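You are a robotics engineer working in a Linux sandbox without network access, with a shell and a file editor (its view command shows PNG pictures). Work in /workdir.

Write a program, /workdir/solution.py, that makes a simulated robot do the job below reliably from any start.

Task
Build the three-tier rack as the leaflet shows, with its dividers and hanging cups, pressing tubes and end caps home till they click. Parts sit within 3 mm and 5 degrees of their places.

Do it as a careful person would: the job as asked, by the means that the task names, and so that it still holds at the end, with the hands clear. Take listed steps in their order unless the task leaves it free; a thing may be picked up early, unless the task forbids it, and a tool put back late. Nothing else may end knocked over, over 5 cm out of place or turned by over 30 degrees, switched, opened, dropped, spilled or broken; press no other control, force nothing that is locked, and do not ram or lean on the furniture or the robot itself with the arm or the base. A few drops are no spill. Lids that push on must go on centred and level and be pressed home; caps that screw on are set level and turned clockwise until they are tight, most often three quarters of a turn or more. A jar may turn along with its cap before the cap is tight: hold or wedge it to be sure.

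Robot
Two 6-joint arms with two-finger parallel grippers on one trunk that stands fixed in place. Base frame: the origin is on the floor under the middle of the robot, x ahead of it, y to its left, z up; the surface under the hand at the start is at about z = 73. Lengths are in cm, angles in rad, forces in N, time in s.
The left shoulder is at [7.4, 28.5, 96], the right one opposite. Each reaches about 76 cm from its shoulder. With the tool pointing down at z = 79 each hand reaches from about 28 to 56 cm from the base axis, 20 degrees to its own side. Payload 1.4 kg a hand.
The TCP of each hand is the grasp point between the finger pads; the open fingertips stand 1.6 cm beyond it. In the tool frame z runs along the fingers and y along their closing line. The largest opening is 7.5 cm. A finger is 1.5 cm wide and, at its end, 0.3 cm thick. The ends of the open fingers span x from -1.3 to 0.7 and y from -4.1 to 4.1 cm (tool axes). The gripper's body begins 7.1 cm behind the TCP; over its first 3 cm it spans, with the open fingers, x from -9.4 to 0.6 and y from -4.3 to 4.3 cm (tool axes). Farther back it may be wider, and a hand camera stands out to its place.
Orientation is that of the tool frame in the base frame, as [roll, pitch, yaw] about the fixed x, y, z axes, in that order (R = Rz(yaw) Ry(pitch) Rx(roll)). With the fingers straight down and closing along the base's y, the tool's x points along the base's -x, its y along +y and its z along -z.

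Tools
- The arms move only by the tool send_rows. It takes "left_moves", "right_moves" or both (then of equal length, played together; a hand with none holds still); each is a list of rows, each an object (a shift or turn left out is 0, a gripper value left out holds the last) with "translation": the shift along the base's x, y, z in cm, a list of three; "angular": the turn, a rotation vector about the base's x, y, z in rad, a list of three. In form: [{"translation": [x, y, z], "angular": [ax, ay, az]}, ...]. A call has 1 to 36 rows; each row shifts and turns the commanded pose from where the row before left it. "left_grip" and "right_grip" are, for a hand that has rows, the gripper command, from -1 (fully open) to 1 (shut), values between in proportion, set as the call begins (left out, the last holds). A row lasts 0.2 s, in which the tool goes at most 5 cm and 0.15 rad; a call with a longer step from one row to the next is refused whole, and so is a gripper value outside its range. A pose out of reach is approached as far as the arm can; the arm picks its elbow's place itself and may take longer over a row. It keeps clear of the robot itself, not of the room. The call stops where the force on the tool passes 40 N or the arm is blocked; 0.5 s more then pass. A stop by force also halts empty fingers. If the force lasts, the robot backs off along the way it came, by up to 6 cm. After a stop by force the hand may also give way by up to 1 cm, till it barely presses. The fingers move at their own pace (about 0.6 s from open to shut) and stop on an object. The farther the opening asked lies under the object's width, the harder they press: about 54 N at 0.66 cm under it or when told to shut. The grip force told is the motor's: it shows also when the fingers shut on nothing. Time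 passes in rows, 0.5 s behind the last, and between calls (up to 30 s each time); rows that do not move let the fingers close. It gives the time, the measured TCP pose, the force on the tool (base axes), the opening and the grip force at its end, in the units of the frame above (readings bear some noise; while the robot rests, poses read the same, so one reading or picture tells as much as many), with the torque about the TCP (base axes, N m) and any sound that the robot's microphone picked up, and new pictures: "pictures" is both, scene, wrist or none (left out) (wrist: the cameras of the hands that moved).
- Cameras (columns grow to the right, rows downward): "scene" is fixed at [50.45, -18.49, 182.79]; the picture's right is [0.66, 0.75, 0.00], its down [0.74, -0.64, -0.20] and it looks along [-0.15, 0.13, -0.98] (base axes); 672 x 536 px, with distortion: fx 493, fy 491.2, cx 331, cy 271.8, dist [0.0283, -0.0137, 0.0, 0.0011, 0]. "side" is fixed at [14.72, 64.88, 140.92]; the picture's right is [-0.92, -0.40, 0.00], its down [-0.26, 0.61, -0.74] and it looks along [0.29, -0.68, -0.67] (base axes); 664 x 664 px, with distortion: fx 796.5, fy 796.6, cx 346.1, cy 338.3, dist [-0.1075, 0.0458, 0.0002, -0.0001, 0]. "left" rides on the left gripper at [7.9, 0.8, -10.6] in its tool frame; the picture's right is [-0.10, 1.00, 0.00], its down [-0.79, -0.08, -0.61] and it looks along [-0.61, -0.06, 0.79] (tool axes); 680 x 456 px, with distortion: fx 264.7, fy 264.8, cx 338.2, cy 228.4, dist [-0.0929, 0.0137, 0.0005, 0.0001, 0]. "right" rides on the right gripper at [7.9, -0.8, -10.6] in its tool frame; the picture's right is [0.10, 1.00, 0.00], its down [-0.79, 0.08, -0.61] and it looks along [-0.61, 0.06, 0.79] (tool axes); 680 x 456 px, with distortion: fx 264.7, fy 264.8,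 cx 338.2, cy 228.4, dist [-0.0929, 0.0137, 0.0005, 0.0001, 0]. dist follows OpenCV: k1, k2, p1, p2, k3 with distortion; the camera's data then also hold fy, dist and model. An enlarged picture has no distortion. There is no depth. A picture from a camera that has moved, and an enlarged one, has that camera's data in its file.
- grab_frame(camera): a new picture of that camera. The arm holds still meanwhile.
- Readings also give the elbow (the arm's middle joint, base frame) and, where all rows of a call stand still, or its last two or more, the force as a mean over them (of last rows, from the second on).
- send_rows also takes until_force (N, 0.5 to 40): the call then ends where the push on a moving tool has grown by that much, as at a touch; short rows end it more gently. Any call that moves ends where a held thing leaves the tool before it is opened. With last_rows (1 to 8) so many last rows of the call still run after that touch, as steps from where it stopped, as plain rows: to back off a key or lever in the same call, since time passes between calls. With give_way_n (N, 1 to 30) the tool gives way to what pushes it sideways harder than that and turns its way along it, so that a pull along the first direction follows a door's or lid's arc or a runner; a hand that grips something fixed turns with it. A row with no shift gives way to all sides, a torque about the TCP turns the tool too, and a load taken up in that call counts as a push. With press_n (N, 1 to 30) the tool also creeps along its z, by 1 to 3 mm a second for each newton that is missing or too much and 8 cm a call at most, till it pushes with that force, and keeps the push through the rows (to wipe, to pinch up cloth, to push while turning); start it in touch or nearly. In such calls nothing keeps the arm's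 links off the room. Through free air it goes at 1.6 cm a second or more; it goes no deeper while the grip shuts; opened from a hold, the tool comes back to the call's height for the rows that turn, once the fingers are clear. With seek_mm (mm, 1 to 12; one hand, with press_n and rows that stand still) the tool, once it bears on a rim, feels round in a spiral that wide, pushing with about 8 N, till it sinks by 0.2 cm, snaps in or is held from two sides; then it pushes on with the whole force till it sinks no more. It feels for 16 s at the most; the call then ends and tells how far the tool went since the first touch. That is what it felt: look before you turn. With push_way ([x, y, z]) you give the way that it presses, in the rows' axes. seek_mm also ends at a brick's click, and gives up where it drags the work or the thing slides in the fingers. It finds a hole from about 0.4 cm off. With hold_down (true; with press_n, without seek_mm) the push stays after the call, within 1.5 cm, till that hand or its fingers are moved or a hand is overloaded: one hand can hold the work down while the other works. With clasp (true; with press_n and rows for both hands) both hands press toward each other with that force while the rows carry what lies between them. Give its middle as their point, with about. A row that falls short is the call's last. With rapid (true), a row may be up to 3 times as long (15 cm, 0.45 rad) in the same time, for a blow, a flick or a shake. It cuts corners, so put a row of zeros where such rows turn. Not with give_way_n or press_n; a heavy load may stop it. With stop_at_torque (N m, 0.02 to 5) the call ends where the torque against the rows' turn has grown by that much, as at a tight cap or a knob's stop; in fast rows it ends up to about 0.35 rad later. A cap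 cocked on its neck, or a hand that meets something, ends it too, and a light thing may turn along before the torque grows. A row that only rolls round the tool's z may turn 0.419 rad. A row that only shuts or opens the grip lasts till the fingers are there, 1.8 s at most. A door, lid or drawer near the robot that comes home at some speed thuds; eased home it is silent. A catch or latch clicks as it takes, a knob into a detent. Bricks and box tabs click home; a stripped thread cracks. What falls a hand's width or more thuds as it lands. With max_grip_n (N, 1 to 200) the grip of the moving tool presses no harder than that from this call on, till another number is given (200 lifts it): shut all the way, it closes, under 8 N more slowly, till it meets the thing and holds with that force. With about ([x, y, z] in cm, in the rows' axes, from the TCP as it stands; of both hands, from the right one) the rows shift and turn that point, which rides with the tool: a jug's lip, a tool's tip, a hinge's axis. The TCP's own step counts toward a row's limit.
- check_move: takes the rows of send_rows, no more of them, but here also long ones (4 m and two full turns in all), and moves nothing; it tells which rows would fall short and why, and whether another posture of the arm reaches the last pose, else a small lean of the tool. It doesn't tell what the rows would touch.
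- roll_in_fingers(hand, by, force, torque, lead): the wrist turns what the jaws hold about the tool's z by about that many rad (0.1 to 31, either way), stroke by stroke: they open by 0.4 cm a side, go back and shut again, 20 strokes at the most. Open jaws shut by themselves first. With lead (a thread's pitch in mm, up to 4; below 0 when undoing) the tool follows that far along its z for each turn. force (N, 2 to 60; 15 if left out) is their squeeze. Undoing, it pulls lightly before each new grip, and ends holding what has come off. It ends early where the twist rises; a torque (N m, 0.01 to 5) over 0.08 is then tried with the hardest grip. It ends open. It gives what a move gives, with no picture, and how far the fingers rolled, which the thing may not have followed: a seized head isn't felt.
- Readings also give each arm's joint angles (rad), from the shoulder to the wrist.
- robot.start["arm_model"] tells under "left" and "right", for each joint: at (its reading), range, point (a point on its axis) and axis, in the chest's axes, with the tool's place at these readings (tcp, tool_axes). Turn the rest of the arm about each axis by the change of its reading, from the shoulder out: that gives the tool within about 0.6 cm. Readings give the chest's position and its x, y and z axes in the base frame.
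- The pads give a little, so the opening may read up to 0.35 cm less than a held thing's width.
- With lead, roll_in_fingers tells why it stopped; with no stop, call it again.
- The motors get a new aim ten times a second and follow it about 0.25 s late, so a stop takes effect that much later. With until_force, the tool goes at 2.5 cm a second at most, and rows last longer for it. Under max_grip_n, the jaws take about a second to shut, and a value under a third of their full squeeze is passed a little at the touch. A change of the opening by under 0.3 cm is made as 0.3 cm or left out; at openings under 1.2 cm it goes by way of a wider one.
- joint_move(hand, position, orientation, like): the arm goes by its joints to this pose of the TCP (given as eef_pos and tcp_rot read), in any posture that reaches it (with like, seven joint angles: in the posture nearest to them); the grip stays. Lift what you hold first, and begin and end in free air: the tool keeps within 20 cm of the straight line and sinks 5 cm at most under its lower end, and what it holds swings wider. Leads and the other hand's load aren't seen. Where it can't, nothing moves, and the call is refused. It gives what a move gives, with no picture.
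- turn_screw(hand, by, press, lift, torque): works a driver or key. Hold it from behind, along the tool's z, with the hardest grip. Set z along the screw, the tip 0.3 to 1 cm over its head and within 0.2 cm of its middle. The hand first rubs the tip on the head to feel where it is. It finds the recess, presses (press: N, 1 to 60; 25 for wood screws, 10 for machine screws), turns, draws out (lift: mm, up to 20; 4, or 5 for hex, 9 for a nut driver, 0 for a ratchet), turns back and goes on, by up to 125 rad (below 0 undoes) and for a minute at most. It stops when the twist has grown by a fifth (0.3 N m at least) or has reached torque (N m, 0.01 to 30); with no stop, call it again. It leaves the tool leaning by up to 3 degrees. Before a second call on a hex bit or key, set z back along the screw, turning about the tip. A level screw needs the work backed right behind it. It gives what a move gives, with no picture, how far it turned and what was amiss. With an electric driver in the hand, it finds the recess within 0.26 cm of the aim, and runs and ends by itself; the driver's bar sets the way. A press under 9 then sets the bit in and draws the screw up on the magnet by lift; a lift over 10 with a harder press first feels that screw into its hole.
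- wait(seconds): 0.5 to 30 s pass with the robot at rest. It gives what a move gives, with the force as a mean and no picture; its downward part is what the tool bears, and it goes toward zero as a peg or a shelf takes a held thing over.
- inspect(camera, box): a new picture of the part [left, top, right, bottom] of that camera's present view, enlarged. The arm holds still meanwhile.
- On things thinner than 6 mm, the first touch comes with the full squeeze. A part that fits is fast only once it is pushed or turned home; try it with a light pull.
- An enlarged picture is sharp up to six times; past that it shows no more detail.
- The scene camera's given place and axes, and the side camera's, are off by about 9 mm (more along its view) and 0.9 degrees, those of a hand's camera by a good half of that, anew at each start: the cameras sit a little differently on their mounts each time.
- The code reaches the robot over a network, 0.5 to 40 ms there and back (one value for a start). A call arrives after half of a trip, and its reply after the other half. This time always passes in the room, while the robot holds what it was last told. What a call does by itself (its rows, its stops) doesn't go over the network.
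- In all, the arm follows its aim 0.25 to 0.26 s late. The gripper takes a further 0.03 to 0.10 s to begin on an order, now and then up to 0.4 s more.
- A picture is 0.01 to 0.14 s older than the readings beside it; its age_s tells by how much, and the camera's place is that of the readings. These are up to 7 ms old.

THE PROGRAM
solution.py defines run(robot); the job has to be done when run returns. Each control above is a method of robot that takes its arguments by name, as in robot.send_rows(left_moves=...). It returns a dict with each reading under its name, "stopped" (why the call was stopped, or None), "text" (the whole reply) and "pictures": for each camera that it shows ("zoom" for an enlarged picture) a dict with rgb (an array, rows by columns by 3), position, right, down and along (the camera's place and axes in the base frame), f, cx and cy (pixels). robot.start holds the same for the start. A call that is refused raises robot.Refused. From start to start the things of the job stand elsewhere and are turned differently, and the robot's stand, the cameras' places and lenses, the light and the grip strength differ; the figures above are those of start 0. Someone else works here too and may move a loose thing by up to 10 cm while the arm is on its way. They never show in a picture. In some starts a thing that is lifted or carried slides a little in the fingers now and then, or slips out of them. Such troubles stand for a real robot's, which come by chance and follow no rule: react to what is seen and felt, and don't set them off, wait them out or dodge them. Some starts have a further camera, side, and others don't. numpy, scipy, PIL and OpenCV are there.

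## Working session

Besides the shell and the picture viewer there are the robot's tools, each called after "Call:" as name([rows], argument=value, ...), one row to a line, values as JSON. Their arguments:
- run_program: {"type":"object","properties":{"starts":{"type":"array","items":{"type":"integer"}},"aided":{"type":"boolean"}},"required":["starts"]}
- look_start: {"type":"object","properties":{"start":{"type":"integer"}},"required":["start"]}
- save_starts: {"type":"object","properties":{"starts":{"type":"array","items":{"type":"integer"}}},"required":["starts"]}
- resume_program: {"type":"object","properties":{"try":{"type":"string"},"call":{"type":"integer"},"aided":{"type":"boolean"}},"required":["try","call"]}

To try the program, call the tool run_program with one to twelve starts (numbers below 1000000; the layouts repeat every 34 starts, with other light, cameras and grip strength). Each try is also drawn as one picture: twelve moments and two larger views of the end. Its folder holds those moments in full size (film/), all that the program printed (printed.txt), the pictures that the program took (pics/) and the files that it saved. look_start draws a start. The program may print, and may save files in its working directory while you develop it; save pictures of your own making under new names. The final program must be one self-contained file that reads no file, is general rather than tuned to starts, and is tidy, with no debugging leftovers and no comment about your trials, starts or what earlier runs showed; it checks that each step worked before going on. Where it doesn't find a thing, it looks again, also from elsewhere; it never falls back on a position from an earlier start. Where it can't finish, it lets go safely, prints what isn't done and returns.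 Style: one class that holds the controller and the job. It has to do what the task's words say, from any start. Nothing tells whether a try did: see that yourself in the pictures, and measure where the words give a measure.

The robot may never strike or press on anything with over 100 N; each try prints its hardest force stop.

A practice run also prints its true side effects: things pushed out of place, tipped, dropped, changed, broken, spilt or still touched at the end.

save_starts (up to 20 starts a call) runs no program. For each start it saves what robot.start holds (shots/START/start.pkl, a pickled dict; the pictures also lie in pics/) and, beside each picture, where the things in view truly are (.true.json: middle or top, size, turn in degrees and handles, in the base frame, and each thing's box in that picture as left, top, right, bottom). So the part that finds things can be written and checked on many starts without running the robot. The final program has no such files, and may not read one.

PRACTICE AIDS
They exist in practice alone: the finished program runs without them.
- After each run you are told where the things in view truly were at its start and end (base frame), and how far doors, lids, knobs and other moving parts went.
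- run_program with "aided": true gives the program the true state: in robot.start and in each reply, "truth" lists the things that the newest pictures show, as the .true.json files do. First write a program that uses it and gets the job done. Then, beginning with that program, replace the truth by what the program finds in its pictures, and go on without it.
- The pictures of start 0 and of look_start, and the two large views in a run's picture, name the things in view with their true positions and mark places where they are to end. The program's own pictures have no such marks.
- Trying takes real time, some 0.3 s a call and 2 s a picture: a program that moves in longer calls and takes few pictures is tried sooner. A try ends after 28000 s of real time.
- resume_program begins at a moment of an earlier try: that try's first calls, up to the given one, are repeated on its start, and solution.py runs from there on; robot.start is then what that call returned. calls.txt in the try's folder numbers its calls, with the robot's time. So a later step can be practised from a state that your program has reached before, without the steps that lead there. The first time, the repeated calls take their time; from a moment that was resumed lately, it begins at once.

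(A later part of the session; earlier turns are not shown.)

View /workdir/runs/032_start212/film.png

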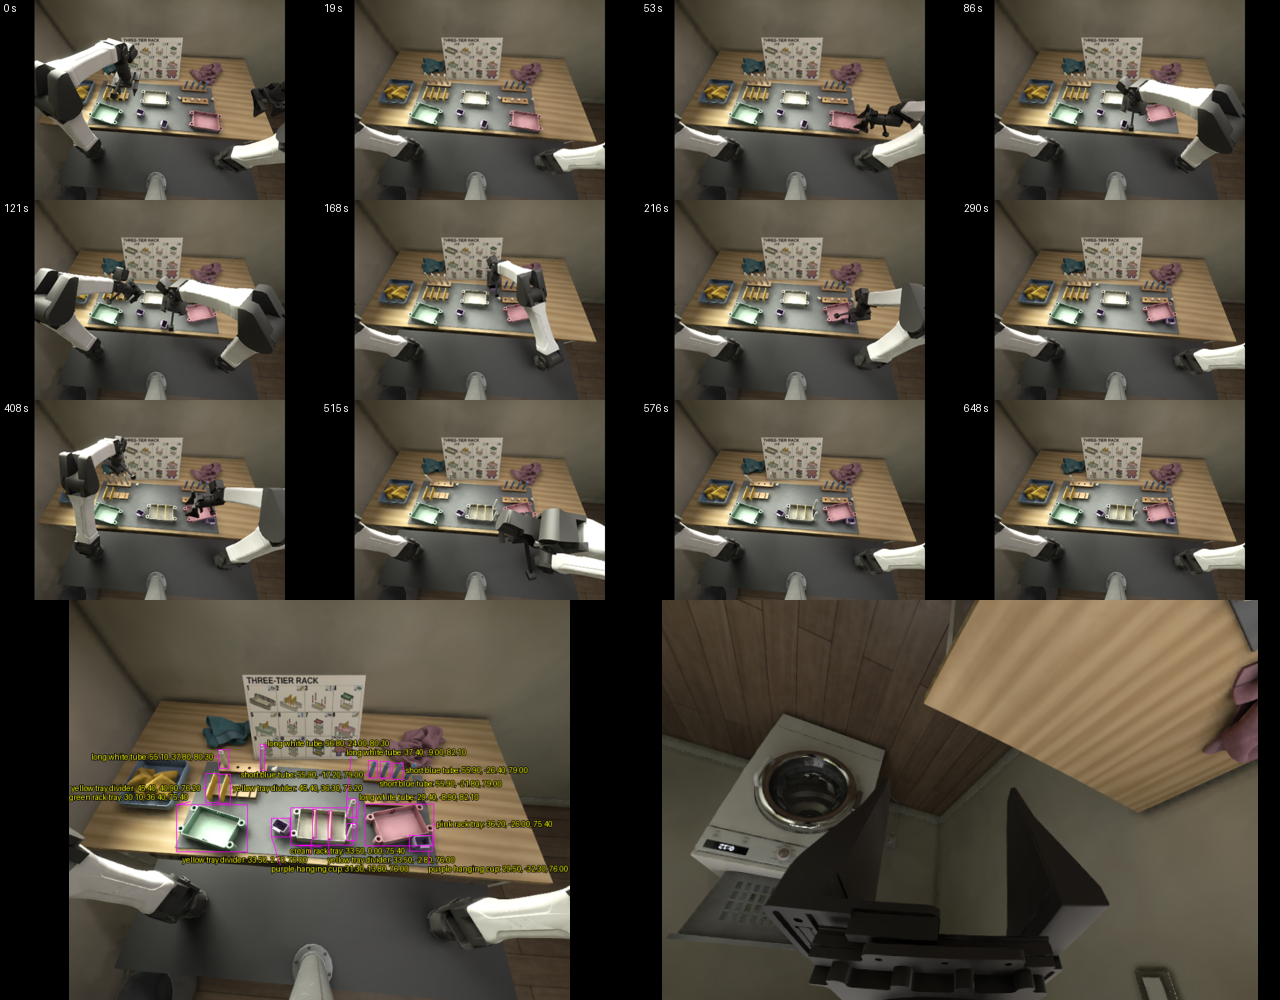

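```bash
cd /workdir && grep -vE " fit|fitW|locate white|grip |TEXT stops|^ +[0-9]+ +[0-9]+ +(align|step)" runs/032_start212/log.txt | cut -c1-210 | head -150
```

```text
  93    25 locate pink tray [ 40.1 -11.7  75.4] 0.496 -0.032 [0.308 0.471 0.413 0.305]
  94    25 locate pink tray [ 38.5 -29.7  75.4] 0.52 0.126 [0.646 0.332 0.559 0.444]
  95    25 locate pink tray [ 55.7 -28.9  75.4] 0.414 -0.062 [0.08  0.353 0.06  0.059]
  96    25 locate cream tray [ 52.1 -15.3  75.4] 0.517 -0.352 [ 0.083 -0.132  0.247  0.107]
  97    25 locate cream tray [52.1 13.5 75.4] 0.653 0.088 [0.632 0.603 0.74  0.615]
  98    25 locate cup [ 54.76  -35.584  76.065] 0.444 -0.825 [-0.362 -0.342 -0.372 -0.369]
  99    25 locate holder [ 52.936 -24.072  74.545] 0.505 -0.166 [0.086 0.379 0.05  0.152]
 100    25 locate holder [ 58.975 -18.112  74.545] 0.347 -0.192 [ 0.179 -0.029  0.1    0.032]
 101    25 locate divider holder [40.942 37.608 74.445] 0.4 0.226 [0.528 0.478 0.371 0.029]
 102    25 locate divider holder [ 62.141 -23.332  74.445] 0.515 0.395 [0.88  0.655 0.57  0.813]
 103    25 unpack {'divider': array([ 0.104,  0.001, -0.155, -0.236])}
 104    25 locate divider holder [ 56.57  -18.896  74.445] 0.397 0.291 [0.688 0.211 0.458 0.351]
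 105    25 locate divider holder [ 53.736 -24.077  74.445] 0.38 -0.03 [0.364 0.011 0.115 0.133]
 106    25 locate divider holder [ 56.623 -10.896  74.445] 0.355 -0.245 [-0.122  0.137 -0.039 -0.32 ]
 107    25 locate divider [42.347 40.664 73.82 ] 0.234 0.526 [ 0.024 -0.069  0.741  0.407]
 108    25 locate divider [42.797 50.662 73.82 ] 0.48 0.949 [1.333 0.415 0.954 0.936]
 115    25 locate cap [ 56.75 -37.81  74.67] 0.412 0.75 [0.731 0.593 1.115 0.969]
 116    25 locate cap [ 56.425 -23.008  74.67 ] 0.378 0.54 [0.758 0.544 0.917 0.848]
 117    25 locate cap [ 56.461 -15.808  74.67 ] 0.46 0.447 [0.68  0.698 0.758 0.906]
 118    25 locate cap [56.958  3.389 74.67 ] 0.402 0.067 [0.359 0.468 0.294 0.336]
 119    25 locate cap [ 51.554 -36.984  74.67 ] 0.432 0.62 [0.81  0.824 0.938 0.593]
 120    25 locate cap [56.924 -3.41  74.67 ] 0.269 0.616 [0.777 0.843 0.802 0.836]
 124    38 locate green tray [39.575 46.278 75.42 ] 0.39 -0.431 [-0.167 -0.357  0.153 -0.37 ]
 125    38 locate green tray [ 20.848 -18.428  75.42 ] 0.258 -0.626 [-0.343 -0.026 -0.719 -0.19 ]
 126    38 locate pink tray [ 33.662 -15.693  75.42 ] 0.336 0.378 [0.491 0.505 0.583 0.604]
 127    38 locate cup [25.296 -8.851 76.04 ] 0.562 0.012 [0.387 0.432 0.405 0.573]
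 128    38 locate cup [25.718 -4.453 76.04 ] 0.735 0.153 [0.498 0.583 0.882 0.592]
 129    38 locate cup [31.386 12.684 76.049] 0.561 -0.114 [0.349 0.484 0.341 0.37 ]
 130    38 locate cup [31.578 23.483 76.049] 0.724 -0.283 [0.525 0.379 0.397 0.309]
 131    38 locate cup [32.99  35.46  76.049] 0.69 -0.254 [0.396 0.437 0.434 0.422]
 132    38 locate holder [ 63.292 -21.185  74.529] 0.434 -0.316 [ 0.026 -0.121  0.111  0.23 ]
 133    38 locate holder [ 63.2   -26.385  74.529] 0.482 -0.486 [ 0.099  0.017 -0.06  -0.121]
 134    38 locate holder [ 50.374 -27.758  74.529] 0.414 -0.359 [ 0.176  0.072  0.14  -0.19 ]
 135    38 locate holder [ 51.68  -21.78   74.529] 0.392 -0.307 [ 0.085  0.003  0.049 -0.098]
 136    38 locate holder [ 32.649 -34.645  74.529] 0.425 -0.862 [-0.142 -0.132 -0.497 -0.412]
 137    38 locate divider holder [42.722 37.188 74.429] 0.3 -0.488 [-0.086 -0.136 -0.297 -0.008]
 138    38 locate divider holder [ 57.686 -21.486  74.429] 0.632 0.424 [1.025 0.549 0.738 0.195]
 139    38 unpack {'divider': array([-0.17 , -0.156, -0.073, -0.4  ])}
 140    38 locate divider holder [ 48.031 -24.516  74.429] 0.517 0.074 [ 0.582  0.435 -0.027  0.557]
 141    38 locate divider holder [59.098 -9.509 74.429] 0.43 -0.579 [ 0.19  -0.124 -0.254 -0.114]
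 142    38 locate divider holder [ 33.056 -34.252  74.429] 0.406 -0.879 [-0.074 -0.124 -0.415 -0.464]
 143    38 locate divider [44.352 43.691 73.819] 0.336 0.484 [ 0.286 -0.081  0.693 -0.507]
 144    38 locate divider [44.486 50.49  73.819] 0.293 0.395 [ 0.374 -0.029  0.631  0.49 ]
 145    38 locate divider [ 56.156 -27.355  73.819] 0.244 -0.248 [ 0.01  -0.092 -0.31  -0.056]
 146    38 locate divider [ 48.142 -27.997  73.819] 0.468 -0.351 [-0.185 -0.187 -0.235  0.117]
 147    38 locate blue tube [34.887 50.679 74.419] 0.604 -0.666 [-0.26  -0.052 -0.036  0.047]
 148    38 locate blue tube [33.867 39.497 74.419] 0.287 -0.548 [-0.378 -0.247]
 149    38 locate blue tube [33.404 36.305 74.419] 0.336 -0.54 [-0.204 -0.326]
 150    38 locate blue tube [ 46.801 -35.172  74.419] 0.393 -0.854 [-0.21  -0.103 -0.376 -0.35 ]
 151    38 locate blue tube [34.33  42.688 74.419] 0.61 -0.45 [ 0.274  0.277 -0.466 -0.397]
 152    38 locate blue tube [ 43.17  -36.701  74.419] 0.286 -0.693 [-0.18  -0.309 -0.348 -0.204]
 170    38 locate cap [ 55.532 -39.9    74.657] 0.465 0.101 [0.385 0.424 0.33  0.548]
 171    38 locate cap [ 53.674 -13.855  74.657] 0.543 0.58 [0.963 0.861 0.892 0.953]
 172    38 locate cap [21.082 15.63  74.657] 0.317 0.151 [ 0.273  0.423  0.332 -0.069]
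 173    38 locate cap [21.391 49.631 74.657] 0.389 -0.881 [-0.197 -0.252 -0.325 -0.339]
 174    38 locate cap [21.491 54.43  74.657] 0.375 -0.862 [-0.215 -0.479 -0.299 -0.27 ]
 175    38 locate cap [20.657 -4.765 74.657] 0.345 0.415 [0.645 0.76  0.597 0.455]
 179    59 locate green tray [22.907 45.599 75.407] 0.487 0.331 [0.782 0.68  0.63  0.732]
 180    59 locate pink tray [ 40.26  -23.978  75.407] 0.552 0.143 [0.17  0.63  0.497 0.11 ]
 181    59 locate cup [33.432 40.137 76.028] 0.418 -0.036 [0.383 0.38  0.367 0.359]
 182    59 locate cup [31.35  18.578 76.028] 0.491 0.733 [1.144 0.995 1.05  1.023]
 183    59 locate cup [31.075 24.186 76.028] 0.527 0.726 [1.048 1.079 1.112 1.129]
 184    59 locate holder [ 60.796 -10.915  74.519] 0.298 -0.158 [ 0.052 -0.094  0.163  0.012]
 185    59 locate holder [ 45.971 -11.753  74.519] 0.286 -0.849 [-0.261 -0.008  0.057 -0.103]
 186    59 locate holder [ 48.526 -21.818  74.519] 0.707 -0.388 [ 0.232  0.177 -0.12   0.326]
 187    59 locate divider holder [42.364 37.15  74.419] 0.253 -0.336 [-0.061 -0.129 -0.271 -0.03 ]
 188    59 locate divider holder [ 61.605 -10.534  74.419] 0.544 0.271 [0.233 0.748 0.103 0.259]
 189    59 unpack {'divider': array([-0.463, -0.289, -0.383, -0.412])}
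 190    59 locate divider holder [ 55.861 -16.396  74.419] 0.344 0.19 [0.364 0.457 0.358 0.502]
 191    59 locate divider holder [49.718 43.372 74.419] 0.354 -0.363 [ 0.072  0.059  0.053 -0.082]
 192    59 locate divider holder [ 42.284 -15.264  74.419] 0.29 -0.334 [-0.423  0.064 -0.358 -0.123]
 193    59 locate divider holder [60.115 43.118 74.419] 0.491 -0.427 [-0.395 -0.304  0.043  0.239]
 194    59 locate divider [46.658 53.534 73.832] 0.274 0.504 [0.199 0.683 0.773 0.611]
 195    59 locate divider [44.002 43.196 73.832] 0.338 0.112 [0.275 0.445 0.402 0.284]
 196    59 locate divider [54.655 53.337 73.832] 0.398 -0.395 [-0.007 -0.031 -0.066  0.003]
 197    59 locate divider [ 56.17  -15.121  73.832] 0.338 -0.127 [0.022 0.102 0.214 0.063]
 198    59 locate divider [ 56.422 -21.129  73.832] 0.358 -0.366 [ 0.079 -0.026  0.132  0.118]
 199    59 locate divider [ 55.855 -27.917  73.832] 0.346 -0.379 [0.003 0.116]
 206    59 locate cap [39.47  54.111 74.682] 0.508 -0.415 [ 0.071  0.151 -0.22  -0.385]
 207    59 locate cap [ 48.671 -10.935  74.682] 0.735 0.731 [1.466 1.008 1.16  1.019]
 208    59 locate cap [39.431 54.081 74.683] 0.524 -0.417 [ 0.175  0.167 -0.24  -0.349]
 209    59 locate cap [ 51.96  -21.055  74.683] 0.587 0.828 [1.319 1.363 1.128 1.361]
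 210    59 locate cap [51.68  -0.242 74.683] 0.426 0.691 [1.117 0.648 0.682 0.91 ]
 211    59 locate cap [ 54.76  -21.125  74.683] 0.331 0.352 [0.618 0.625 0.656 0.538]
 212    59 locate cap [48.821 -2.571 74.683] 0.386 0.423 [0.672 0.808 0.765 0.512]
 213    59 locate cap [43.672 -0.442 74.683] 0.321 0.552 [0.836 0.732 0.726 0.783]
 217    76 locate holder [60.425 -6.562 74.533] 0.434 0.17 [ 0.45   0.604 -0.103  0.278]
 218    76 locate holder [ 59.075 -12.53   74.533] 0.206 0.241 [0.446 0.276 0.166 0.447]
 219    76 locate holder [ 52.548 -17.569  74.533] 0.357 -0.058 [-0.332 -0.007  0.306  0.024]
 220    76 locate holder [ 32.115 -34.664  74.533] 0.11 0.521 [ 0.5    0.559  0.337 -0.274]
 221    76 locate holder [51.306 28.877 74.533] 0.39 -0.756 [-0.531 -0.009 -0.517 -0.301]
 222    76 locate holder [ 26.117 -34.515  74.533] 0.295 0.585 [ 0.527 -0.244  0.343  0.56 ]
 223    76 locate divider holder [ 61.455 -13.39   74.433] 0.306 0.31 [0.362 0.402 0.437 0.616]
 224    76 locate divider holder [60.425 -6.562 74.433] 0.404 0.165 [0.57  0.266 0.257 0.068]
 225    76 locate divider holder [57.664 43.122 74.433] 0.455 0.565 [0.946 0.755 0.549 0.661]
 226    76 locate divider holder [ 51.758 -17.149  74.433] 0.273 0.133 [-0.21   0.357 -0.141  0.395]
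 227    76 locate divider holder [49.397 32.525 74.433] 0.359 0.572 [0.875 0.891 0.677 0.878]
 228    76 locate divider holder [47.187 40.183 74.433] 0.32 0.794 [0.907 0.805 0.935 1.104]
 229    76 locate divider [54.497 48.503 73.833] 0.377 0.342 [0.719 0.403 0.434 0.34 ]
 230    76 locate divider [53.138 42.135 73.833] 0.239 0.521 [0.391 0.524 0.434 0.745]
 231    76 locate divider [43.761 35.167 73.833] 0.388 0.661 [ 0.971  0.66  -0.042  0.301]
 232    76 locate divider [53.358 34.927 73.833] 0.454 0.775 [ 1.166  0.504 -0.419  0.518]
 233    76 locate divider [ 54.819 -18.726  73.833] 0.453 -0.432 [ 0.037 -0.039 -0.706 -0.104]
 240    76 locate cap [57.736 34.018 74.683] 0.38 0.473 [0.828 0.778 0.821 0.838]
 241    76 locate cap [56.146 50.463 74.683] 0.28 -0.671 [-0.401 -0.389 -0.466 -0.417]
 242    76 locate cap [53.289  0.118 74.683] 0.459 0.882 [1.3   1.315 1.163 1.257]
 243    76 locate cap [ 20.151 -29.064  74.683] 0.289 0.339 [ 0.515 -0.012  0.607  0.519]
 244    76 locate cap [46.071 -0.502 74.683] 0.333 0.898 [1.166 1.16  1.051 1.127]
 245    76 locate cap [57.807 20.812 74.683] 0.167 -0.576 [-0.409]
 249    92 locate green tray [34.154 35.007 75.433] 0.762 0.434 [1.196 0.137 0.17  0.127]
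 250    92 locate holder [59.232 36.33  74.502] 0.219 -0.674 [-0.332 -0.405 -0.21  -0.33 ]
 251    92 locate holder [53.409 42.892 74.502] 0.405 -0.453 [-0.048 -0.054 -0.243 -0.267]
 252    92 locate holder [59.385 41.928 74.502] 0.272 -0.663 [-0.156 -0.168 -0.122 -0.035]
 253    92 locate holder [53.612 35.683 74.502] 0.142 -0.715 [-0.337 -0.328 -0.409 -0.342]
 254    92 locate holder [ 54.638 -29.169  74.502] 0.59 -0.392 [ 0.014  0.268  0.14  -0.065]
 255    92 locate holder [57.413 28.377 74.502] 0.25 -0.801 [-0.595 -0.494 -0.364 -0.35 ]
 256    92 locate divider holder [44.76  33.925 74.402] 0.323 0.433 [0.297 0.58  0.555 0.117]
 257    92 locate divider holder [52.544 40.514 74.402] 0.29 0.55 [0.594 0.182 0.654 0.577]
 258    92 locate divider holder [56.773 19.591 74.402] 0.396 0.118 [0.088 0.255 0.494 0.145]
 259    92 locate divider holder [ 55.459 -28.391  74.402] 0.526 -0.178 [ 0.258  0.084 -0.085  0.347]
 260    92 locate divider holder [ 56.884 -34.833  74.402] 0.583 -0.145 [0.139 0.027 0.214 0.439]
 261    92 locate divider [54.413 39.363 73.802] 0.279 0.466 [0.745 0.372 0.281 0.259]
 262    92 locate divider [55.054 18.938 73.802] 0.326 0.561 [-0.487  0.454  0.887]
 263    92 locate divider [57.48  34.477 73.802] 0.355 0.034 [0.377 0.142 0.218 0.384]
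 264    92 locate divider [44.51  28.43  73.802] 0.443 0.189 [0.411 0.398 0.632 0.61 ]
 265    92 locate blue tube [51.23  54.656 74.402] 0.313 -0.325 [-0.044  0.117 -0.067 -0.228]
 266    92 locate blue tube [46.832 54.776 74.402] 0.256 -0.044 [-0.243 -0.282  0.231 -0.186]
 273    92 locate cap [ 29.098 -37.573  74.652] 0.418 -0.905 [-0.462 -0.392 -0.435 -0.388]
 274    92 locate cap [36.26  48.663 74.652] 0.237 0.99 [1.199 1.227 1.131 1.131]
 276    92 locate cap [38.347 51.807 74.652] 0.278 0.994 [0.967 1.202 1.272 1.027]
 277    92 locate cap [ 56.671 -24.323  74.652] 0.288 -0.492 [-0.409 -0.388 -0.101 -0.177]
 278    92 locate cap [55.755 44.528 74.652] 0.202 0.141 [-0.482  0.343 -0.42   0.197]
 282   108 locate holder [57.189 34.785 74.502] 0.686 0.014 [0.7   0.282 0.11  0.283]
 283   108 unpack {'white tube': array([0.58 , 1.057, 0.875, 0.322]), 'blue tube': array([0.274, 0.46 , 0.346, 0.071]), 'cap': array([ 0.   , -0.041,  0.254,  0.01 ])}
 284   108 locate holder [ 61.508 -13.788  74.512] 0.199 0.414 [0.328 0.437 0.28  0.378]
 285   108 locate holder [ 55.479 -28.419  74.512] 0.724 -0.137 [0.592 0.199 0.088 0.11 ]
 286   108 unpack {'white tube': array([0., 0., 0., 0.]), 'blue tube': array([0.88 , 0.917, 0.939, 1.043]), 'cap': array([-0.093, -0.057, -0.213, -0.099])}
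 287   108 locate holder [ 61.876 -14.164  74.522] 0.246 0.599 [0.387 0.554 0.449 0.764]
 288   108 locate holder [46.182 36.725 74.522] 0.531 -0.129 [0.251 0.448 0.047 0.24 ]
 289   108 locate holder [ 48.456 -21.368  74.522] 0.701 -0.092 [ 0.628  0.554 -0.056  0.089]
 290   108 unpack {'white tube': array([0., 0., 0., 0.]), 'blue tube': array([0., 0., 0., 0.]), 'cap': array([ 0.   ,  0.295,  0.146, -0.274])}
 291   108 locate holder [59.423 37.932 74.522] 0.694 -0.104 [0.269 0.257 0.639 0.182]
 292   108 unpack {'white tube': array([0., 0., 0., 0.]), 'blue tube': array([0., 0., 0., 0.]), 'cap': array([-0.382, -0.146,  0.   ,  0.   ])}
 293   108 locate holder [61.668 32.663 74.522] 0.667 -0.074 [0.621 0.331 0.134]
 294   108 locate holder [61.854 25.455 74.522] 0.605 -0.503 [ 0.236  0.13  -0.13  -0.623]
 295   108 locate divider holder [ 62.318 -14.312  74.418] 0.271 0.399 [0.415 0.34  0.626 0.596]
 296   108 locate divider holder [45.931 37.03  74.418] 0.764 0.556 [1.298 0.18  0.305 0.394]
 297   108 unpack {'divider': array([0.551, 1.263, 1.178, 0.798])}
 298   108 locate cap [ 53.973 -34.795  74.669] 0.733 -0.69 [-0.077  0.136 -0.816]
 299   108 locate cap [44.752 51.945 74.669] 0.218 0.655 [0.844 0.873 0.699 0.696]
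```

```bash
cd /workdir && awk '$1>=298' runs/032_start212/log.txt | grep -vE " fit|fitW|locate |grip |TEXT stops" | cut -c1-200 | head -120; ls runs/032_start212 runs/032_start212/ov | head -30
```

```text
 308   119 unpack {'divider': array([1.173])}
 333   126 SURVEY missing ['cap', 'cap', 'cap', 'holder']
 333   126 TROUBLE RuntimeError('no cap is to be found')
 356   148 unpack {'white tube': array([0., 0., 0., 0.]), 'blue tube': array([0., 0., 0., 0.]), 'cap': array([-0.284,  1.05 ,  1.022, -0.375])}
 357   148 PICK cup right [24.867 -3.616 77.377] z [ 0.051  0.336 -0.941] strain 0.0 cost 0.169 w 5.0 to [53.054 -7.458 73.596  0.     0.    -1.52 ]
 362   157   glide right miss [ 0.061 -0.002  0.111] F [ 0. -0.  1.] dq [ 0.  3.  0. -2. -1.  6.]
 364   159   glide right miss [ 0.136  0.043 -0.009] F [0. 1. 0.] dq [ 2.  5. -6.  8.  2.  1.]
 366   162   glide right miss [-0.111 -0.088 -0.198] F [ 0. -0. -1.] dq [-1. -6. -0. -2. -0. -1.]
 371   168   glide right miss [0.039 0.208 0.146] F [-4. -2.  0.] dq [-3. -0.  6. -2.  2.  1.]
 372   170   glide right miss [-0.018 -0.052  0.273] F [ 0. -0.  0.] dq [-1. 12. -7.  4.  5.  2.]
 374   173   glide right miss [ 0.012 -0.066 -0.336] F [ 0.  1. -0.] dq [ 2. -9.  3.  1.  5.  3.]
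 375   173 PICK cap right [ 47.259 -11.269  75.757] z [ 0.212 -0.148 -0.966] strain 0.0 cost 2.233 w 3.0 to [ 31.854 -32.18   74.644  -0.484  -1.949   1.949]
 380   180   glide right miss [0.162 0.21  0.445] F [-0. -1.  1.] dq [ -2.   5.  12. -10.   2.   2.]
 382   181   glide right miss [-0.153  0.27   0.864] F [1. 2. 7.] dq [ -9.  26.  13. -30.  -0.  -2.]
 382   181 TROUBLE RuntimeError('the fingers do not get to the cap')
 383   184   glide right miss [-0.268 -0.065 -0.293] F [-1. -2.  0.] dq [ 0. -4. -5. -2.  4. -3.]
 383   184 PICK cup right [51.437 -8.071 77.888] z [-0.015  0.342 -0.94 ] strain 0.0 cost 0.732 w 0.25 to [ 30.703 -32.888  73.598  -0.     -0.      1.655]
 388   193   glide right miss [ 0.283 -0.181  0.287] F [2. 1. 0.] dq [ 5. -0. 12. -8. -2.  5.]
 390   194   glide right miss [-0.11   0.019 -0.08 ] F [-2.  1.  0.] dq [ 2.  8. -4.  0. -1.  5.]
 392   197   glide right miss [-0.077 -0.356 -0.44 ] F [ 6.  3. -2.] dq [ 6. -9.  0. -4. -0.  1.]
 398   208   glide right miss [0.257 0.253 2.366] F [-6.  3. 26.] dq [-11.  69.  38. -98.  -2.   7.]
 400   211 TROUBLE RuntimeError('the right arm was stopped (stopped in row 8 (right hand): the force on the tool passed its limit at 43 N (the readings are from after the stop); the commanded pose is 
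 400   211 PICK cup right [ 31.391 -31.917  81.367] z [ 0.001 -0.292 -0.956] strain 0.0 cost 0.036 w 0.19 to [ 29.994 -32.734  73.597   0.     -0.      1.72 ]
 404   214   glide right miss [ 0.05  -0.06   0.023] F [-1.  0.  0.] dq [ 0. -1.  3. -2. -3. -1.]
 405   215   glide right miss [-0.04   0.047  0.103] F [0. 0. 2.] dq [ -3.   1.   6. -11.  -6.  -3.]
 407   218   glide right miss [-0.053 -0.087 -0.104] F [-0.  0. -1.] dq [ 5. -2. -3.  5.  2.  8.]
 408   218 PICK cap left [ 45.815 -11.949  75.455] z [ 0.571 -0.417 -0.707] strain 0.0 cost 3.761 w 3.0 to [56.772 19.982 74.639 -1.254 -1.007  0.648]
 414   233   glide left miss [ 0.083 -0.072  0.155] F [-1.  1.  1.] dq [ 1.  2. -1.  4.  3.  6.]
 416   234   glide left miss [-0.189 -0.031  0.357] F [-1.  1.  1.] dq [ -1.  14. -12.   2.   3.   6.]
 417   235   glide left miss [-0.105 -0.127 -0.084] F [-1.  2.  1.] dq [-3.  8. -3. -5.  1.  4.]
 419   238   glide left miss [-0.232  0.116 -0.815] F [-0. -1.  1.] dq [ -1. -14.  -3.   4.   2.  -1.]
 424   245   glide left miss [-0.149 -0.203  0.194] F [-1. -0.  0.] dq [ -4.   2.   6. -12.   4.  -8.]
 425   246   glide left miss [ 0.069  0.073 -0.063] F [ 2. -0.  1.] dq [-2.  2.  1. -5.  1. -4.]
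 427   250   glide left miss [-0.236  0.193 -0.536] F [ 1. -0. -0.] dq [ 3. -6. -9.  4.  3.  1.]
 428   250 PICK cream tray left [43.891  9.213 76.54 ] z [ 0.082 -0.156 -0.984] strain 0.0 cost 0.361 w 0.25 to [34.    -0.514 73.597  0.     0.     1.571]
 432   254 TROUBLE RuntimeError('the cream tray is not where it was')
 447   272 PICK cream tray left [50.132 13.769 76.51 ] z [ 0.338  0.056 -0.94 ] strain 0.0 cost 0.313 w 0.25 to [34.    -0.488 73.532 -0.     0.     1.571]
 450   278 TROUBLE RuntimeError('the cream tray is not where it was')
 468   298 PICK cream tray left [43.741 -3.348 76.518] z [ 0.342  0.013 -0.94 ] strain 0.0 cost 0.295 w 0.25 to [34.    -0.328 73.539 -0.    -0.    -1.571]
 472   308   glide left miss [-0.079 -0.173  0.099] F [-1.  1.  0.] dq [-4. -0.  5. -5. -3. -5.]
 474   310   glide left miss [ 0.039  0.036 -0.098] F [-1.  2.  0.] dq [-3.  1. -2.  3. -3. -5.]
 476   313   glide left miss [-0.322  0.119 -1.261] F [-1.  0. -2.] dq [ -2. -22.  -8.  11.   1.  -3.]
 481   316   glide left miss [-0.222 -0.441 -0.057] F [-0.  1. -1.] dq [-4. -1. -1. 12. 15. -4.]
 482   318   glide left miss [-0.099 -0.     0.213] F [-1.  2. -1.] dq [-4.  6. -5.  8. 18. -7.]
 484   321   glide left miss [-0.086  0.029 -0.593] F [-0. -0.  0.] dq [ -1. -11.  -6.  12.   0.   4.]
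 485   321 PICK divider left [45.607 26.818 77.424] z [ 0.173 -0.001 -0.985] strain 0.0 cost 0.513 w 0.4 to [33.737  2.315 73.927 -0.003  0.001 -1.572]
 489   327   glide left miss [-0.057 -0.182  0.127] F [-0. -0.  0.] dq [-6.  8. -8.  6. -2. -4.]
 491   328   glide left miss [-0.027  0.111 -0.098] F [-4.  0.  2.] dq [ -4.   9. -13.  12.   1.   1.]
 493   331   glide left miss [-0.33   0.019 -0.533] F [-1.  0. -1.] dq [  2.  -8. -10.   7.   7.   2.]
 494   331 INSERT divider left [33.624  2.196 77.126] z [ 0.171 -0.003 -0.985] strain 0.0
 501   343   glide left miss [-0.002 -0.181  0.121] F [-1. -1.  2.] dq [-4.  8. -9. 13. -2. -2.]
 504   346   glide left miss [-0.109 -0.022 -0.045] F [ 2. -2. -1.] dq [-7.  6. -7.  9. -3. -7.]
 505   347   glide left miss [ 0.325 -0.087 -0.111] F [ 2. -1.  0.] dq [ 0. -2.  3. 13. -2. -2.]
 506   349   glide left miss [ 0.187 -0.026 -0.126] F [ 0. -0. -0.] dq [-2.  4. -7. 19. -3. -6.]
 507   351   glide left miss [-0.01  -0.066 -0.022] F [ 0. -1. -0.] dq [-6.  4. -3.  8. -2. -6.]
 508   352   push 3.0 at [-0.105 -0.068 -0.09 ] z 77.237 F [ 0. -1.  3.] {'stops so far': '1, the hardest at 43 N'}
 509   353   push 0.0 at [-0.086 -0.096  0.074] z 77.311 F [-0.  1.  1.] {'stops so far': '1, the hardest at 43 N'}
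 511   356   glide left miss [-0.049  0.11  -0.262] F [ 1. -2. -1.] dq [ 1. -4. -5.  5.  2.  4.]
 513   356 seated divider left [2.7   0.009] [0.006 0.034]
 513   356 PICK divider left [45.489 31.384 77.441] z [ 0.172  0.    -0.985] strain 0.0 cost 0.513 w 0.4 to [33.445 -3.107 74.028  0.004 -0.006 -1.572]
 517   362   glide left miss [ 0.118 -0.21   0.198] F [0. 0. 1.] dq [ -6.   7.  -3.   4.  -3. -11.]
 519   363   glide left miss [-0.022  0.101  0.02 ] F [-0. -1.  0.] dq [-2. 11. -9.  8.  4. -4.]
 521   366   glide left miss [-0.161 -0.058 -0.337] F [ 1.  0. -1.] dq [ -2. -10.   1.  -3.   0.   0.]
 522   366 INSERT divider left [33.305 -3.116 77.35 ] z [ 0.18  -0.001 -0.984] strain 0.0
 531   388   glide left miss [ 0.011 -0.082  0.098] F [ 1. -2.  0.] dq [-2.  5. -4.  6. -3. -1.]
 534   389   glide left miss [-0.002  0.041 -0.079] F [ 0. -1.  0.] dq [-3.  2. -4.  9. -3. -3.]
 535   391   glide left miss [0.098 0.062 0.085] F [-0.  0.  1.] dq [-1.  5. -1.  6. -3. -1.]
 536   392   glide left miss [ 0.331 -0.104 -0.091] F [ 0. -1. -0.] dq [ 2. -3.  4. 14. -0.  2.]
 537   394   glide left miss [ 0.152 -0.048  0.074] F [-0.  1.  0.] dq [-4.  7. -6. 14. -8. -6.]
 538   396   glide left miss [ 0.054 -0.043  0.21 ] F [-0. -0.  0.] dq [-4.  8. -2.  5. -6. -7.]
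 539   398   push 3.0 at [-0.105  0.02  -0.364] z 77.351 F [-1.  1.  2.] {'stops so far': '1, the hardest at 43 N'}
 540   399   push 0.0 at [-0.075 -0.036  0.007] z 77.358 F [-0.  0.  1.] {'stops so far': '1, the hardest at 43 N'}
 542   402   glide left miss [-0.141  0.087 -0.275] F [-0.  1. -1.] dq [-1. -2. -9.  7.  2.  2.]
 544   402 seated divider left [-2.7    0.002] [0.007 0.005]
 544   402 PICK white tube left [56.042 31.722 83.591] z [ 0.247  0.434 -0.866] strain 0.0 cost 0.215 w 1.6 to [37.369 -9.425 77.252  0.004 -0.005 -1.57 ]
 549   409   glide left miss [ 0.062 -0.076  0.396] F [1. 0. 1.] dq [ -0.  16. -13.  11.   3.  -4.]
 551   411   glide left miss [-0.123  0.047 -0.318] F [-0. -0.  1.] dq [ -3.   9. -17.  15.   0.   2.]
 552   412   glide left miss [-0.018  0.038 -0.093] F [-3. -0. -1.] dq [ -2.   9. -18.  17.  -0.   3.]
 554   414   glide left miss [-0.239  0.003 -0.417] F [ 1.  0. -1.] dq [ 0. -4. -8.  1.  0.  0.]
 555   414 INSERT white tube left [37.331 -9.317 85.414] z [ 0.009 -0.497 -0.868] strain 0.0
 564   438   glide left miss [-0.142 -0.156 -0.116] F [-4.  4. -1.] dq [-3. -7.  8. -6.  1. -2.]
 567   439   glide left miss [-0.021  0.018 -0.018] F [1. 0. 0.] dq [-3. -7.  7. -6.  3. -2.]
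 570   440   glide left miss [-0.103 -0.01  -0.022] F [0. 1. 0.] dq [-1. -2. -3. -1.  5.  1.]
 571   441   glide left miss [-0.032  0.041 -0.017] F [-1.  1. -0.] dq [-0. -0. -6.  1.  6.  0.]
 572   443   glide left miss [-0.049 -0.154  0.786] F [-0. -0.  1.] dq [ -2.   8.  10. -17.   8.  -3.]
 573   444   push 3.0 at [-0.196  0.021 -0.743] z 86.141 F [-4.  4.  0.] {'stops so far': '1, the hardest at 43 N'}
 574   446   push 5.5 at [-0.315  0.054 -0.526] z 85.615 F [ 1. -1.  4.] {'stops so far': '1, the hardest at 43 N'}
 575   447   TEXT heard: snap
 575   447   push 8.0 at [-0.289  0.15  -0.256] z 85.359 F [-0.  0.  6.] {'heard': 'snap', 'stops so far': '1, the hardest at 43 N'}
 576   448   push 2.0 at [-0.348 -0.035 -0.005] z 85.494 F [-2.  4.  3.] {'stops so far': '1, the hardest at 43 N'}
 578   452   glide left miss [-0.225 -0.018 -0.381] F [-0. -1. -0.] dq [-4. -8. -1. -2. -2. -6.]
 578   452 PICK white tube left [55.895 36.254 83.612] z [ 0.341  0.004 -0.94 ] strain 0.0 cost 0.128 w 1.6 to [29.302 -9.446 77.233  0.002 -0.002 -1.572]
 582   458   glide left miss [-0.04   0.02   0.256] F [3. 1. 1.] dq [ 3. 10. -8.  4.  8.  2.]
 584   460   glide left miss [-0.264 -0.053 -0.038] F [-2.  1. -0.] dq [  6.  17. -23.   7.  15.   1.]
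 585   461   glide left miss [ 0.134 -0.001 -0.075] F [-2. -0.  0.] dq [  6.  15. -23.  15.  15.   3.]
 587   464   glide left miss [-0.288  0.031 -0.366] F [-0. -1. -2.] dq [ 4. -2. -8. -1.  7.  0.]
 588   464 INSERT white tube left [29.292 -9.515 85.498] z [-0.001 -0.306 -0.952] strain 0.0
 598   492   glide left miss [-0.24   0.016 -0.163] F [ 2. -2. -0.] dq [-2. -5.  1. -5.  5. -4.]
 601   494   glide left miss [ 0.055 -0.002  0.07 ] F [-2.  2. -1.] dq [ -1.  -7.   9. -11.   6.  -1.]
 604   495   glide left miss [-0.08  -0.097  0.114] F [-1.  0.  1.] dq [  0.  -7.  14. -18.   8.   3.]
 605   496   glide left miss [ 0.046 -0.023  0.116] F [-1.  0. -0.] dq [  1.  -8.  15. -18.   7.   3.]
 606   498   glide left miss [-0.071 -0.197  0.59 ] F [-0.  0.  2.] dq [ -2.   1.  17. -20.  11.  -0.]
 607   499   push 3.0 at [-0.132 -0.134 -0.528] z 86.457 F [-1. -0.  1.] {'stops so far': '1, the hardest at 43 N'}
 608   500   push 5.5 at [-0.194  0.022 -0.713] z 85.744 F [ 1. -2.  4.] {'stops so far': '1, the hardest at 43 N'}
 609   501   push 8.0 at [-0.179  0.017 -0.095] z 85.7 F [ 1. -3.  8.] {'stops so far': '1, the hardest at 43 N'}
 610   502   TEXT heard: snap
 610   502   push 10.5 at [-0.154  0.044 -0.208] z 85.586 F [-0. -2. 10.] {'heard': 'snap', 'stops so far': '1, the hardest at 43 N'}
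 611   504   push 2.0 at [-0.21  -0.022 -0.118] z 85.677 F [-0. -1.  4.] {'stops so far': '1, the hardest at 43 N'}
 613   507   glide left miss [-0.237 -0.011 -0.425] F [ 0. -0. -0.] dq [-4. -8. -5.  3.  1. -7.]
 613   507 TROUBLE RuntimeError('no grasp takes the white tube to its place')
 613   507 TROUBLE RuntimeError('no grasp takes the white tube to its place')
 613   507 TROUBLE RuntimeError('no grasp takes the white tube to its place')
 613   507 TROUBLE RuntimeError('no grasp takes the white tube to its place')
 641   532 unpack {'white tube': array([ 0.101, -0.231, -0.25 ,  0.   ])}
 652   540 unpack {'white tube': array([0.332, 0.174, 0.248, 0.548])}
 663   548 unpack {'white tube': array([-0.085, -0.276, -0.303,  0.212])}
 675   556 unpack {'white tube': array([0.599, 0.414, 0.126, 0.49 ])}
 686   560 unpack {'white tube': array([0.604, 0.496, 0.165, 0.491])}
 686   560 PICK white tube left [55.543 25.266 83.566] z [ 0.342  0.006 -0.94 ] strain 0.0 cost 0.656 w 1.6 to [37.317  8.69  77.211 -0.002  0.    -1.571]
 690   565 TROUBLE RuntimeError('the white tube is not where it was')
runs/032_start212:
calls.txt
film
film.png
log.txt
ov
pics
printed.txt
replies.pkl
solution.py
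survey.pkl

runs/032_start212/ov:
0093.jpg
0094.jpg
0095.jpg
0096.jpg
0097.jpg
0098.jpg
0099.jpg
0100.jpg
0101.jpg
0102.jpg
0103.jpg
0104.jpg
0105.jpg
0106.jpg
0107.jpg
0108.jpg
0109.jpg
```

```bash
cd /workdir && cat dev/src/f_find.py
```

```text
    # ------------------------------------------------------------ finding things

    def from_above(self, view, image, points):
        """An image's values at points of the base frame, and zero where they are out of view."""
        X = apply(inv(self.where(view.eye)), points)
        u = project(view, X)
        return sample(image, u) * ((u > 0) & (u < view.size) & (abs(X[..., :2]) < 1.5 * X[..., 2:])).all(-1)

    def find_mat(self):
        """Finds the grey mat on the wood within reach; fences off the leaflet behind it and the basket beside it."""
        view = self.picture(self.scene)
        wood = np.clip(tints(view) @ np.float32((2, -2, 0)), 0, 1)
        points = raster(45, 75, TABLE, 0.5) + (45, 0, 0)
        score, yaw = patches(-self.from_above(view, wood, points), 4 * np.array(MAT), np.arange(-14, 15, 2) * DEG, 4)
        score -= (norm(points - (40, 0, TABLE), axis=-1) / 80) ** 4
        best = np.unravel_index(score.argmax(), score.shape)
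        self.put(self.table, None, pose(points[best], yaw[best] * UP), (20, 20, 0.2, 0, 0, 0.3))
        self.update(self.relative(self.table, self.scene)[1], np.diag((10, 10, 0, 0, 0, 1e4)), np.zeros(6), 0)
        self.fences = [fence(pose((MAT[0] + 0.5, 0, 0), (0, 30 * DEG, 0)), (0, -70, 0), (20, 70, 31)),
                       fence(np.eye(4), (-16, MAT[1] + 4, 0), (34, 90, 10))]

    def stretch_mat(self):
        """Takes the mat to lie under all holders, as they may hide its far edge."""
        ends = [apply(holder.local, holder.shape.box)[:, 0].max() + 1.5 for holder in self.named("holder")]
        step = pose((max(ends + [MAT[0]]) - MAT[0], 0, 0))
        self.table.local = self.table.local @ step
        for part in self.parts:
            if part.parent is self.table:
                part.local = inv(step) @ part.local

    def overview(self, eye):
        """A whole picture, with the mat's grey in it and the pixels that known things take up."""
        view = self.picture(eye)
        view.taken = cv2.dilate(silhouette(view, self.blockers(eye)).astype(np.uint8), None) > 0
        points = apply(self.where(self.table), raster(*MAT, step=1))
        free = self.from_above(view, np.float32(~view.taken), points) > 0.5
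        if free.sum() > 100:
            seen = sample(tints(view), project(view, apply(inv(self.where(eye)), points)))[free]
            eye.grey = np.median(seen[norm(seen[:, :2], axis=1) <= np.median(norm(seen[:, :2], axis=1))], 0)
        return view

    def sightings(self, view, part, rest):
        """The likeliest places for a part, from patches of its colour that nothing known explains."""
        taken = view.taken | silhouette(view, self.blockers(view.eye))
        box = apply(rest, part.shape.box)
        wooden = "wood" in part.tint
        points = raster(*np.add(MAT, (3, -1.5) if wooden else (1.5, 8)), box[:, 2].mean())
        points = apply(self.where(self.table), points + (4.5 if wooden else -1.5, 0, 0))
        seen = self.from_above(view, likeness(view, part.tint) * ~taken, points)
        sides = np.ptp(box, axis=0)[:2] / 0.4
        score = patches(seen, sides, np.arange(0, 180, 10) * DEG, 4)[0]
        peaks = (score > 0.12) & (score == cv2.dilate(score, np.ones((int(2 * sides.min()),) * 2)))
        return points[peaks][np.argsort(-score[peaks])[:6]]

    def cover(self, view, part, T):
        """How many more pixels of its colour than of others a part covers at pose T, and out of how many."""
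        odds = likeness(view, part.tint)[silhouette(view, [(T, part.shape.solids)])]
        return (2 * odds - 1).sum(), max(len(odds), 1)

    def guesses(self, view, part, rest, spot, radius):
        """The poses near a spot, each turned another way, at which a resting part meets the most edges."""
        back, scored = inv(self.where(view.eye)), []
        offsets = radius * raster(0.4, 0.4, step=0.05).reshape(-1, 3)
        shrink = int(np.clip(0.035 * radius * view.f[0] / apply(back, spot)[2], 2, 8))
        for yaw in np.arange(-90, 90 if len(part.turns) == 2 else 270, 10) * DEG:
            T = self.where(self.table) @ pose(turn=yaw * UP) @ rest
            T = shifted(T, (spot - apply(T, part.shape.centre)) * (1, 1, 0))
            line = outline(view, back @ T, part.shape.edges, T[2, :3], [(back @ T, part.shape.solids)])
            if len(line.points) > 25:
                pick = slice(None, None, len(line.points) // 150 + 1)
                points = apply(back, apply(T, line.points[pick]) + offsets[:, None])
                scores = edge_score(view, shrink, points, line, pick)
                scored.append((scores.max(), yaw, shifted(T, offsets[scores.argmax()])))
        best = {}
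        for _, yaw, T in sorted(scored, key=lambda guess: -guess[0]):
            if all(np.cos(yaw - other) < 0.95 for other in best):
                best[yaw] = T
        return list(best.values())[:4]

    def locate(self, part, root, rests, eye, spot):
        """Looks for a part near a spot, turned any way; root is what stands on the mat and carries it."""
        radius = norm(np.ptp(part.shape.box, axis=0)) / 2
        view = self.picture(eye, spot + corners([-radius - 1.5] * 2 + [-2], [radius + 1.5] * 2 + [2]))
        if view is None:
            return False
        mat, last, carry = self.where(self.table), root.local, self.relative(root, part)[0]
        fits, facing = [], pose(turn=np.arctan2(*last[1::-1, 0]) * UP)
        for T in [T for rest in facing @ rests for T in self.guesses(view, part, rest, spot, radius)]:
            self.put(root, self.table, inv(mat) @ T @ carry, GUESSED)
            fit = self.fit(view, part)
            fits += [(fit, root.local, *self.cover(view, part, fit.T))] if fit else []
        if not fits:
            root.local = last
            return False
        most = max(area for *_, area in fits)
        fit, local, surplus, area = max(fits, key=lambda entry: entry[0].quality + entry[2] / most)
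        self.note("locate", part.name, spot, fit.quality, float(surplus / area), np.array([f[0].quality + f[2] / most for f in fits]))
        middle = apply(mat @ local @ inv(carry), part.shape.centre[None])
        room, = clearance(middle, [(self.where(other), other.shape) for other in self.parts])
        self.put(root, self.table, local, GUESSED)
        if self.may_lean(root) and surplus > 0:
            fit = self.widen(view, part, fit, root, LEANING, 0.15)
        whole = outline(view, fit.T, part.shape.edges, UP, [(fit.T, part.shape.solids)])
        least = (0.68 if part.name.endswith(("tube", "cap")) else 0.5) - 0.05 * self.variety
        if min(fit.quality, fit.quality + surplus / area / 2 - 0.1, fit.found.sum() * 2 / len(whole.points)) < least \
                or room < 0.1:
            root.local = last
            return False
        self.update(fit.H, fit.info, fit.pull, fit.floor)
        return True

    def unpack(self, holder, eye):
        """Finds which kind of part a holder carries, and in which of its places; tells whether it has any."""
        slots = np.array([slot for slot in holder.slots if not self.occupant(holder, slot)])
        wanted = {name: [part for part in self.missing if part.name == name] for name in holder.carries}
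        if len(slots) == 0 or not any(wanted.values()):
            return False
        view = self.picture(eye, apply(self.where(holder), corners((-6, -10, 0), (6, 10, 13))))
        scores = {name: np.zeros(len(slots)) for name in wanted}
        for (name, parts), (k, slot) in product(wanted.items(), enumerate(slots)):
            if parts and view:
                self.put(parts[0], holder, slot, IN_HOLDER)
                fit = self.fit(view, parts[0])
                scores[name][k] = fit.quality + np.divide(*self.cover(view, parts[0], fit.T)) / 2 if fit else 0
        self.note("unpack", scores)
        name = max(scores, key=lambda name: np.clip(scores[name] - 0.6, 0, None).sum())
        for part, slot in zip(wanted[name], slots[scores[name] > 0.6]):
            self.put(part, holder, slot, IN_HOLDER)
            self.found(part)
            holder.carries = [name]
        return len(self.family(holder)) > 1

    def occupant(self, base, seat):
        """The part that is known to be in a seat of the base, if any."""
        parts = [part for part in self.parts if part.parent is base and norm(gap(seat, part.local)[0]) < 1]
        return parts[0] if parts else None

    def family(self, root):
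        """A part and all that it carries."""
        return [root] + [member for part in self.parts if part.parent is root for member in self.family(part)]

    def root(self, part):
        """What stands on the mat and carries a part."""
        return part if part.parent is self.table else self.root(part.parent)

    def found(self, part):
        self.missing.remove(part)
        self.parts += [part] + part.cargo

    def lose(self, part):
        """Counts a part as missing, along with what it carries."""
        self.attach(part, self.table)
        part.cargo = self.family(part)[1:]
        self.parts = [other for other in self.parts if other not in [part] + part.cargo]
        self.missing.append(part)

    def search(self, eye):
        """Looks for all missing parts with one camera; a stack of trays shows by its top one."""
        view = self.overview(eye)
        for holder in self.named("holder") + self.named("divider holder"):
            if any(part.name in holder.carries for part in self.missing) and self.look(eye, holder)[0]:
                self.unpack(holder, eye)
        for name in self.kit:
            for root in [part for part in self.missing if part.name == name]:
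                part = ([root] + [other for other in root.cargo if other.name.endswith("tray")])[-1]
                rests = root.rests[:None if self.may_lean(root) else 1] @ self.relative(part, root)[0]
                for spot in self.sightings(view, part, rests[0]):
                    if self.locate(part, root, rests, eye, spot):
                        self.found(root)
                        if root.cargo or not name.endswith("holder") or self.unpack(root, eye):
                            break
                        self.lose(root)
                else:
                    break

    def search_everywhere(self):
        """Looks for the missing parts from above, and then with the hands' cameras."""
        if self.missing:
            for arm in self.arms:
                self.park(arm)
            self.search(self.scene)
        for y, x in product((-32, -12, 32, 12), (6, -6)):
            arm = self.arms[y < 0]
            if self.missing and arm.load is None:
                self.grip(arm, OPEN)
                if self.watch(arm, apply(self.where(self.table), raster(9, 11, 1, 3).reshape(-1, 3) + (x, y, 0))):
                    self.search(arm.eye)

    def survey(self):
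        """Finds the mat and the parts, and how each hand's camera sits, from views of the trays."""
        seen = [self.see_fingers(arm) for arm in self.arms]
        for arm in self.arms[::-1]:
            self.park(arm)
        if not self.parts:
            self.find_mat()
        self.search(self.scene)
        self.stretch_mat()
        for arm, known in zip(self.arms, seen):
            trays = [part for part in self.parts if part.name.endswith("tray")]
            for tray in sorted(trays, key=lambda tray: -arm.side * self.where(tray)[1, 3])[:2]:
                self.watch(arm, apply(self.where(tray), tray.skin[::20]))
                known = known or self.see_fingers(arm)
                self.look(arm.eye, tray, margin=4)
            self.park(arm)
        self.search_everywhere()
        self.stretch_mat()

    def count_parts(self):
        """Makes sure that all is found; only a cap is small enough to be left for later."""
        for part in self.missing:
            if part.name != "cap" or self.variety < 0.5:
                raise RuntimeError(f"no {part.name} is to be found")
```

```bash
cd /workdir && awk '$1<93' runs/032_start212/log.txt | grep -vE " fit|fitW|grip |TEXT stops" | cut -c1-200 | head -70; ls runs/032_start212/pics | head -20; cat dev/w10.py
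```

```text
000_left.json
000_left.png
000_right.json
000_right.png
000_scene.json
000_scene.png
000_side.json
000_side.png
001_left.json
001_left.png
002_right.json
002_right.png
008_scene.json
008_scene.png
009_scene.json
009_scene.png
010_zoom.json
010_zoom.png
011_zoom.json
011_zoom.png
"""scene-camera search on saved pictures, with an emulated zoom"""
import sys,glob,json,pickle,os; sys.path.insert(0,'/workdir/dev')
from replay import *
from main import *
class Still:
    def __init__(s,start,p): s.start,s.p=start,p
    def grab_frame(s,camera): return dict(pictures={'scene':s.p})
    def inspect(s,camera,box):
        v=lens(s.p); k=v.size[0]/(box[2]-box[0]); f=v.f[0]*k; c=(v.c+.5-box[:2])*k
        x,y=np.meshgrid(np.arange(v.size[0]),np.arange(v.size[1]))
        u=project(v,np.stack([(x+.5-c[0])/f,(y+.5-c[1])/f,np.ones(x.shape)],-1)).astype(np.float32)
        return dict(pictures={'zoom':dict(s.p,rgb=cv2.remap(v.rgb,u[...,0],u[...,1],cv2.INTER_CUBIC),f=f,fy=f,cx=c[0],cy=c[1],dist=None)})
def test(n,start,p,reading=None):
    b=RackBuilder(Still(start,p)); notes=[]; b.note=lambda *a:notes.append(a)
    if reading: b.take_reading(reading)
    b.find_mat(); b.search(b.scene); b.stretch_mat()
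    if b.missing: b.search(b.scene)
    things=json.load(open(f'/workdir/shots/{n if n>=500 else n%34}/pics/000_scene.true.json'))['things']
    key=lambda name:name.split()[-1]+(name.split()[0] if 'tray' in name and 'divider' not in name else 'w' if 'white' in name else '')
    wrong=[]
    for q in b.parts:
        c=apply(b.where(q),q.shape.centre)
        if q.name=='cap': 
            h=[h for h in b.parts if h.carries==['cap']] if 0 else [h for h in b.parts if getattr(h,'carries',0)==['cap']]
            if not h or norm(b.where(h[0])[:2,3]-c[:2])>17: wrong.append(('cap',c.round()))
        elif 'holder' not in q.name and not any(key(t['name'])==key(q.name) and norm(t['centre'][:2]-c[:2])<7.5 for t in things): wrong.append((q.name,c.round()))
    w=np.array([t['centre'] for t in things if 'white' in t['name']]).mean(0)
    print(n,'mat',(b.where(b.table)[:2,3]-w[:2]+(14,28)).round(),'missing',' '.join(f'{k}x{[m.name for m in b.missing].count(k)}' for k in b.kit if any(m.name==k for m in b.missing)),'WRONG %s'%wrong if wrong else '',flush=True)
    return notes
if __name__=='__main__':
  for a in sys.argv[1:]:
    if a.isdigit():
        st=pickle.load(open(f'shots/{a}/start.pkl','rb')); test(int(a),st,st['pictures']['scene'])
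    else:
        R=Replay(a,99); rd=None
        for nm,k,r in R.log:
            r=R.fill(r)
            if nm=='grab_frame' and k['camera']=='scene': break
            rd=r if 'left_width' in r else rd
        test(int(a.split('start')[1]),R.start,r['pictures']['scene'],rd)
```

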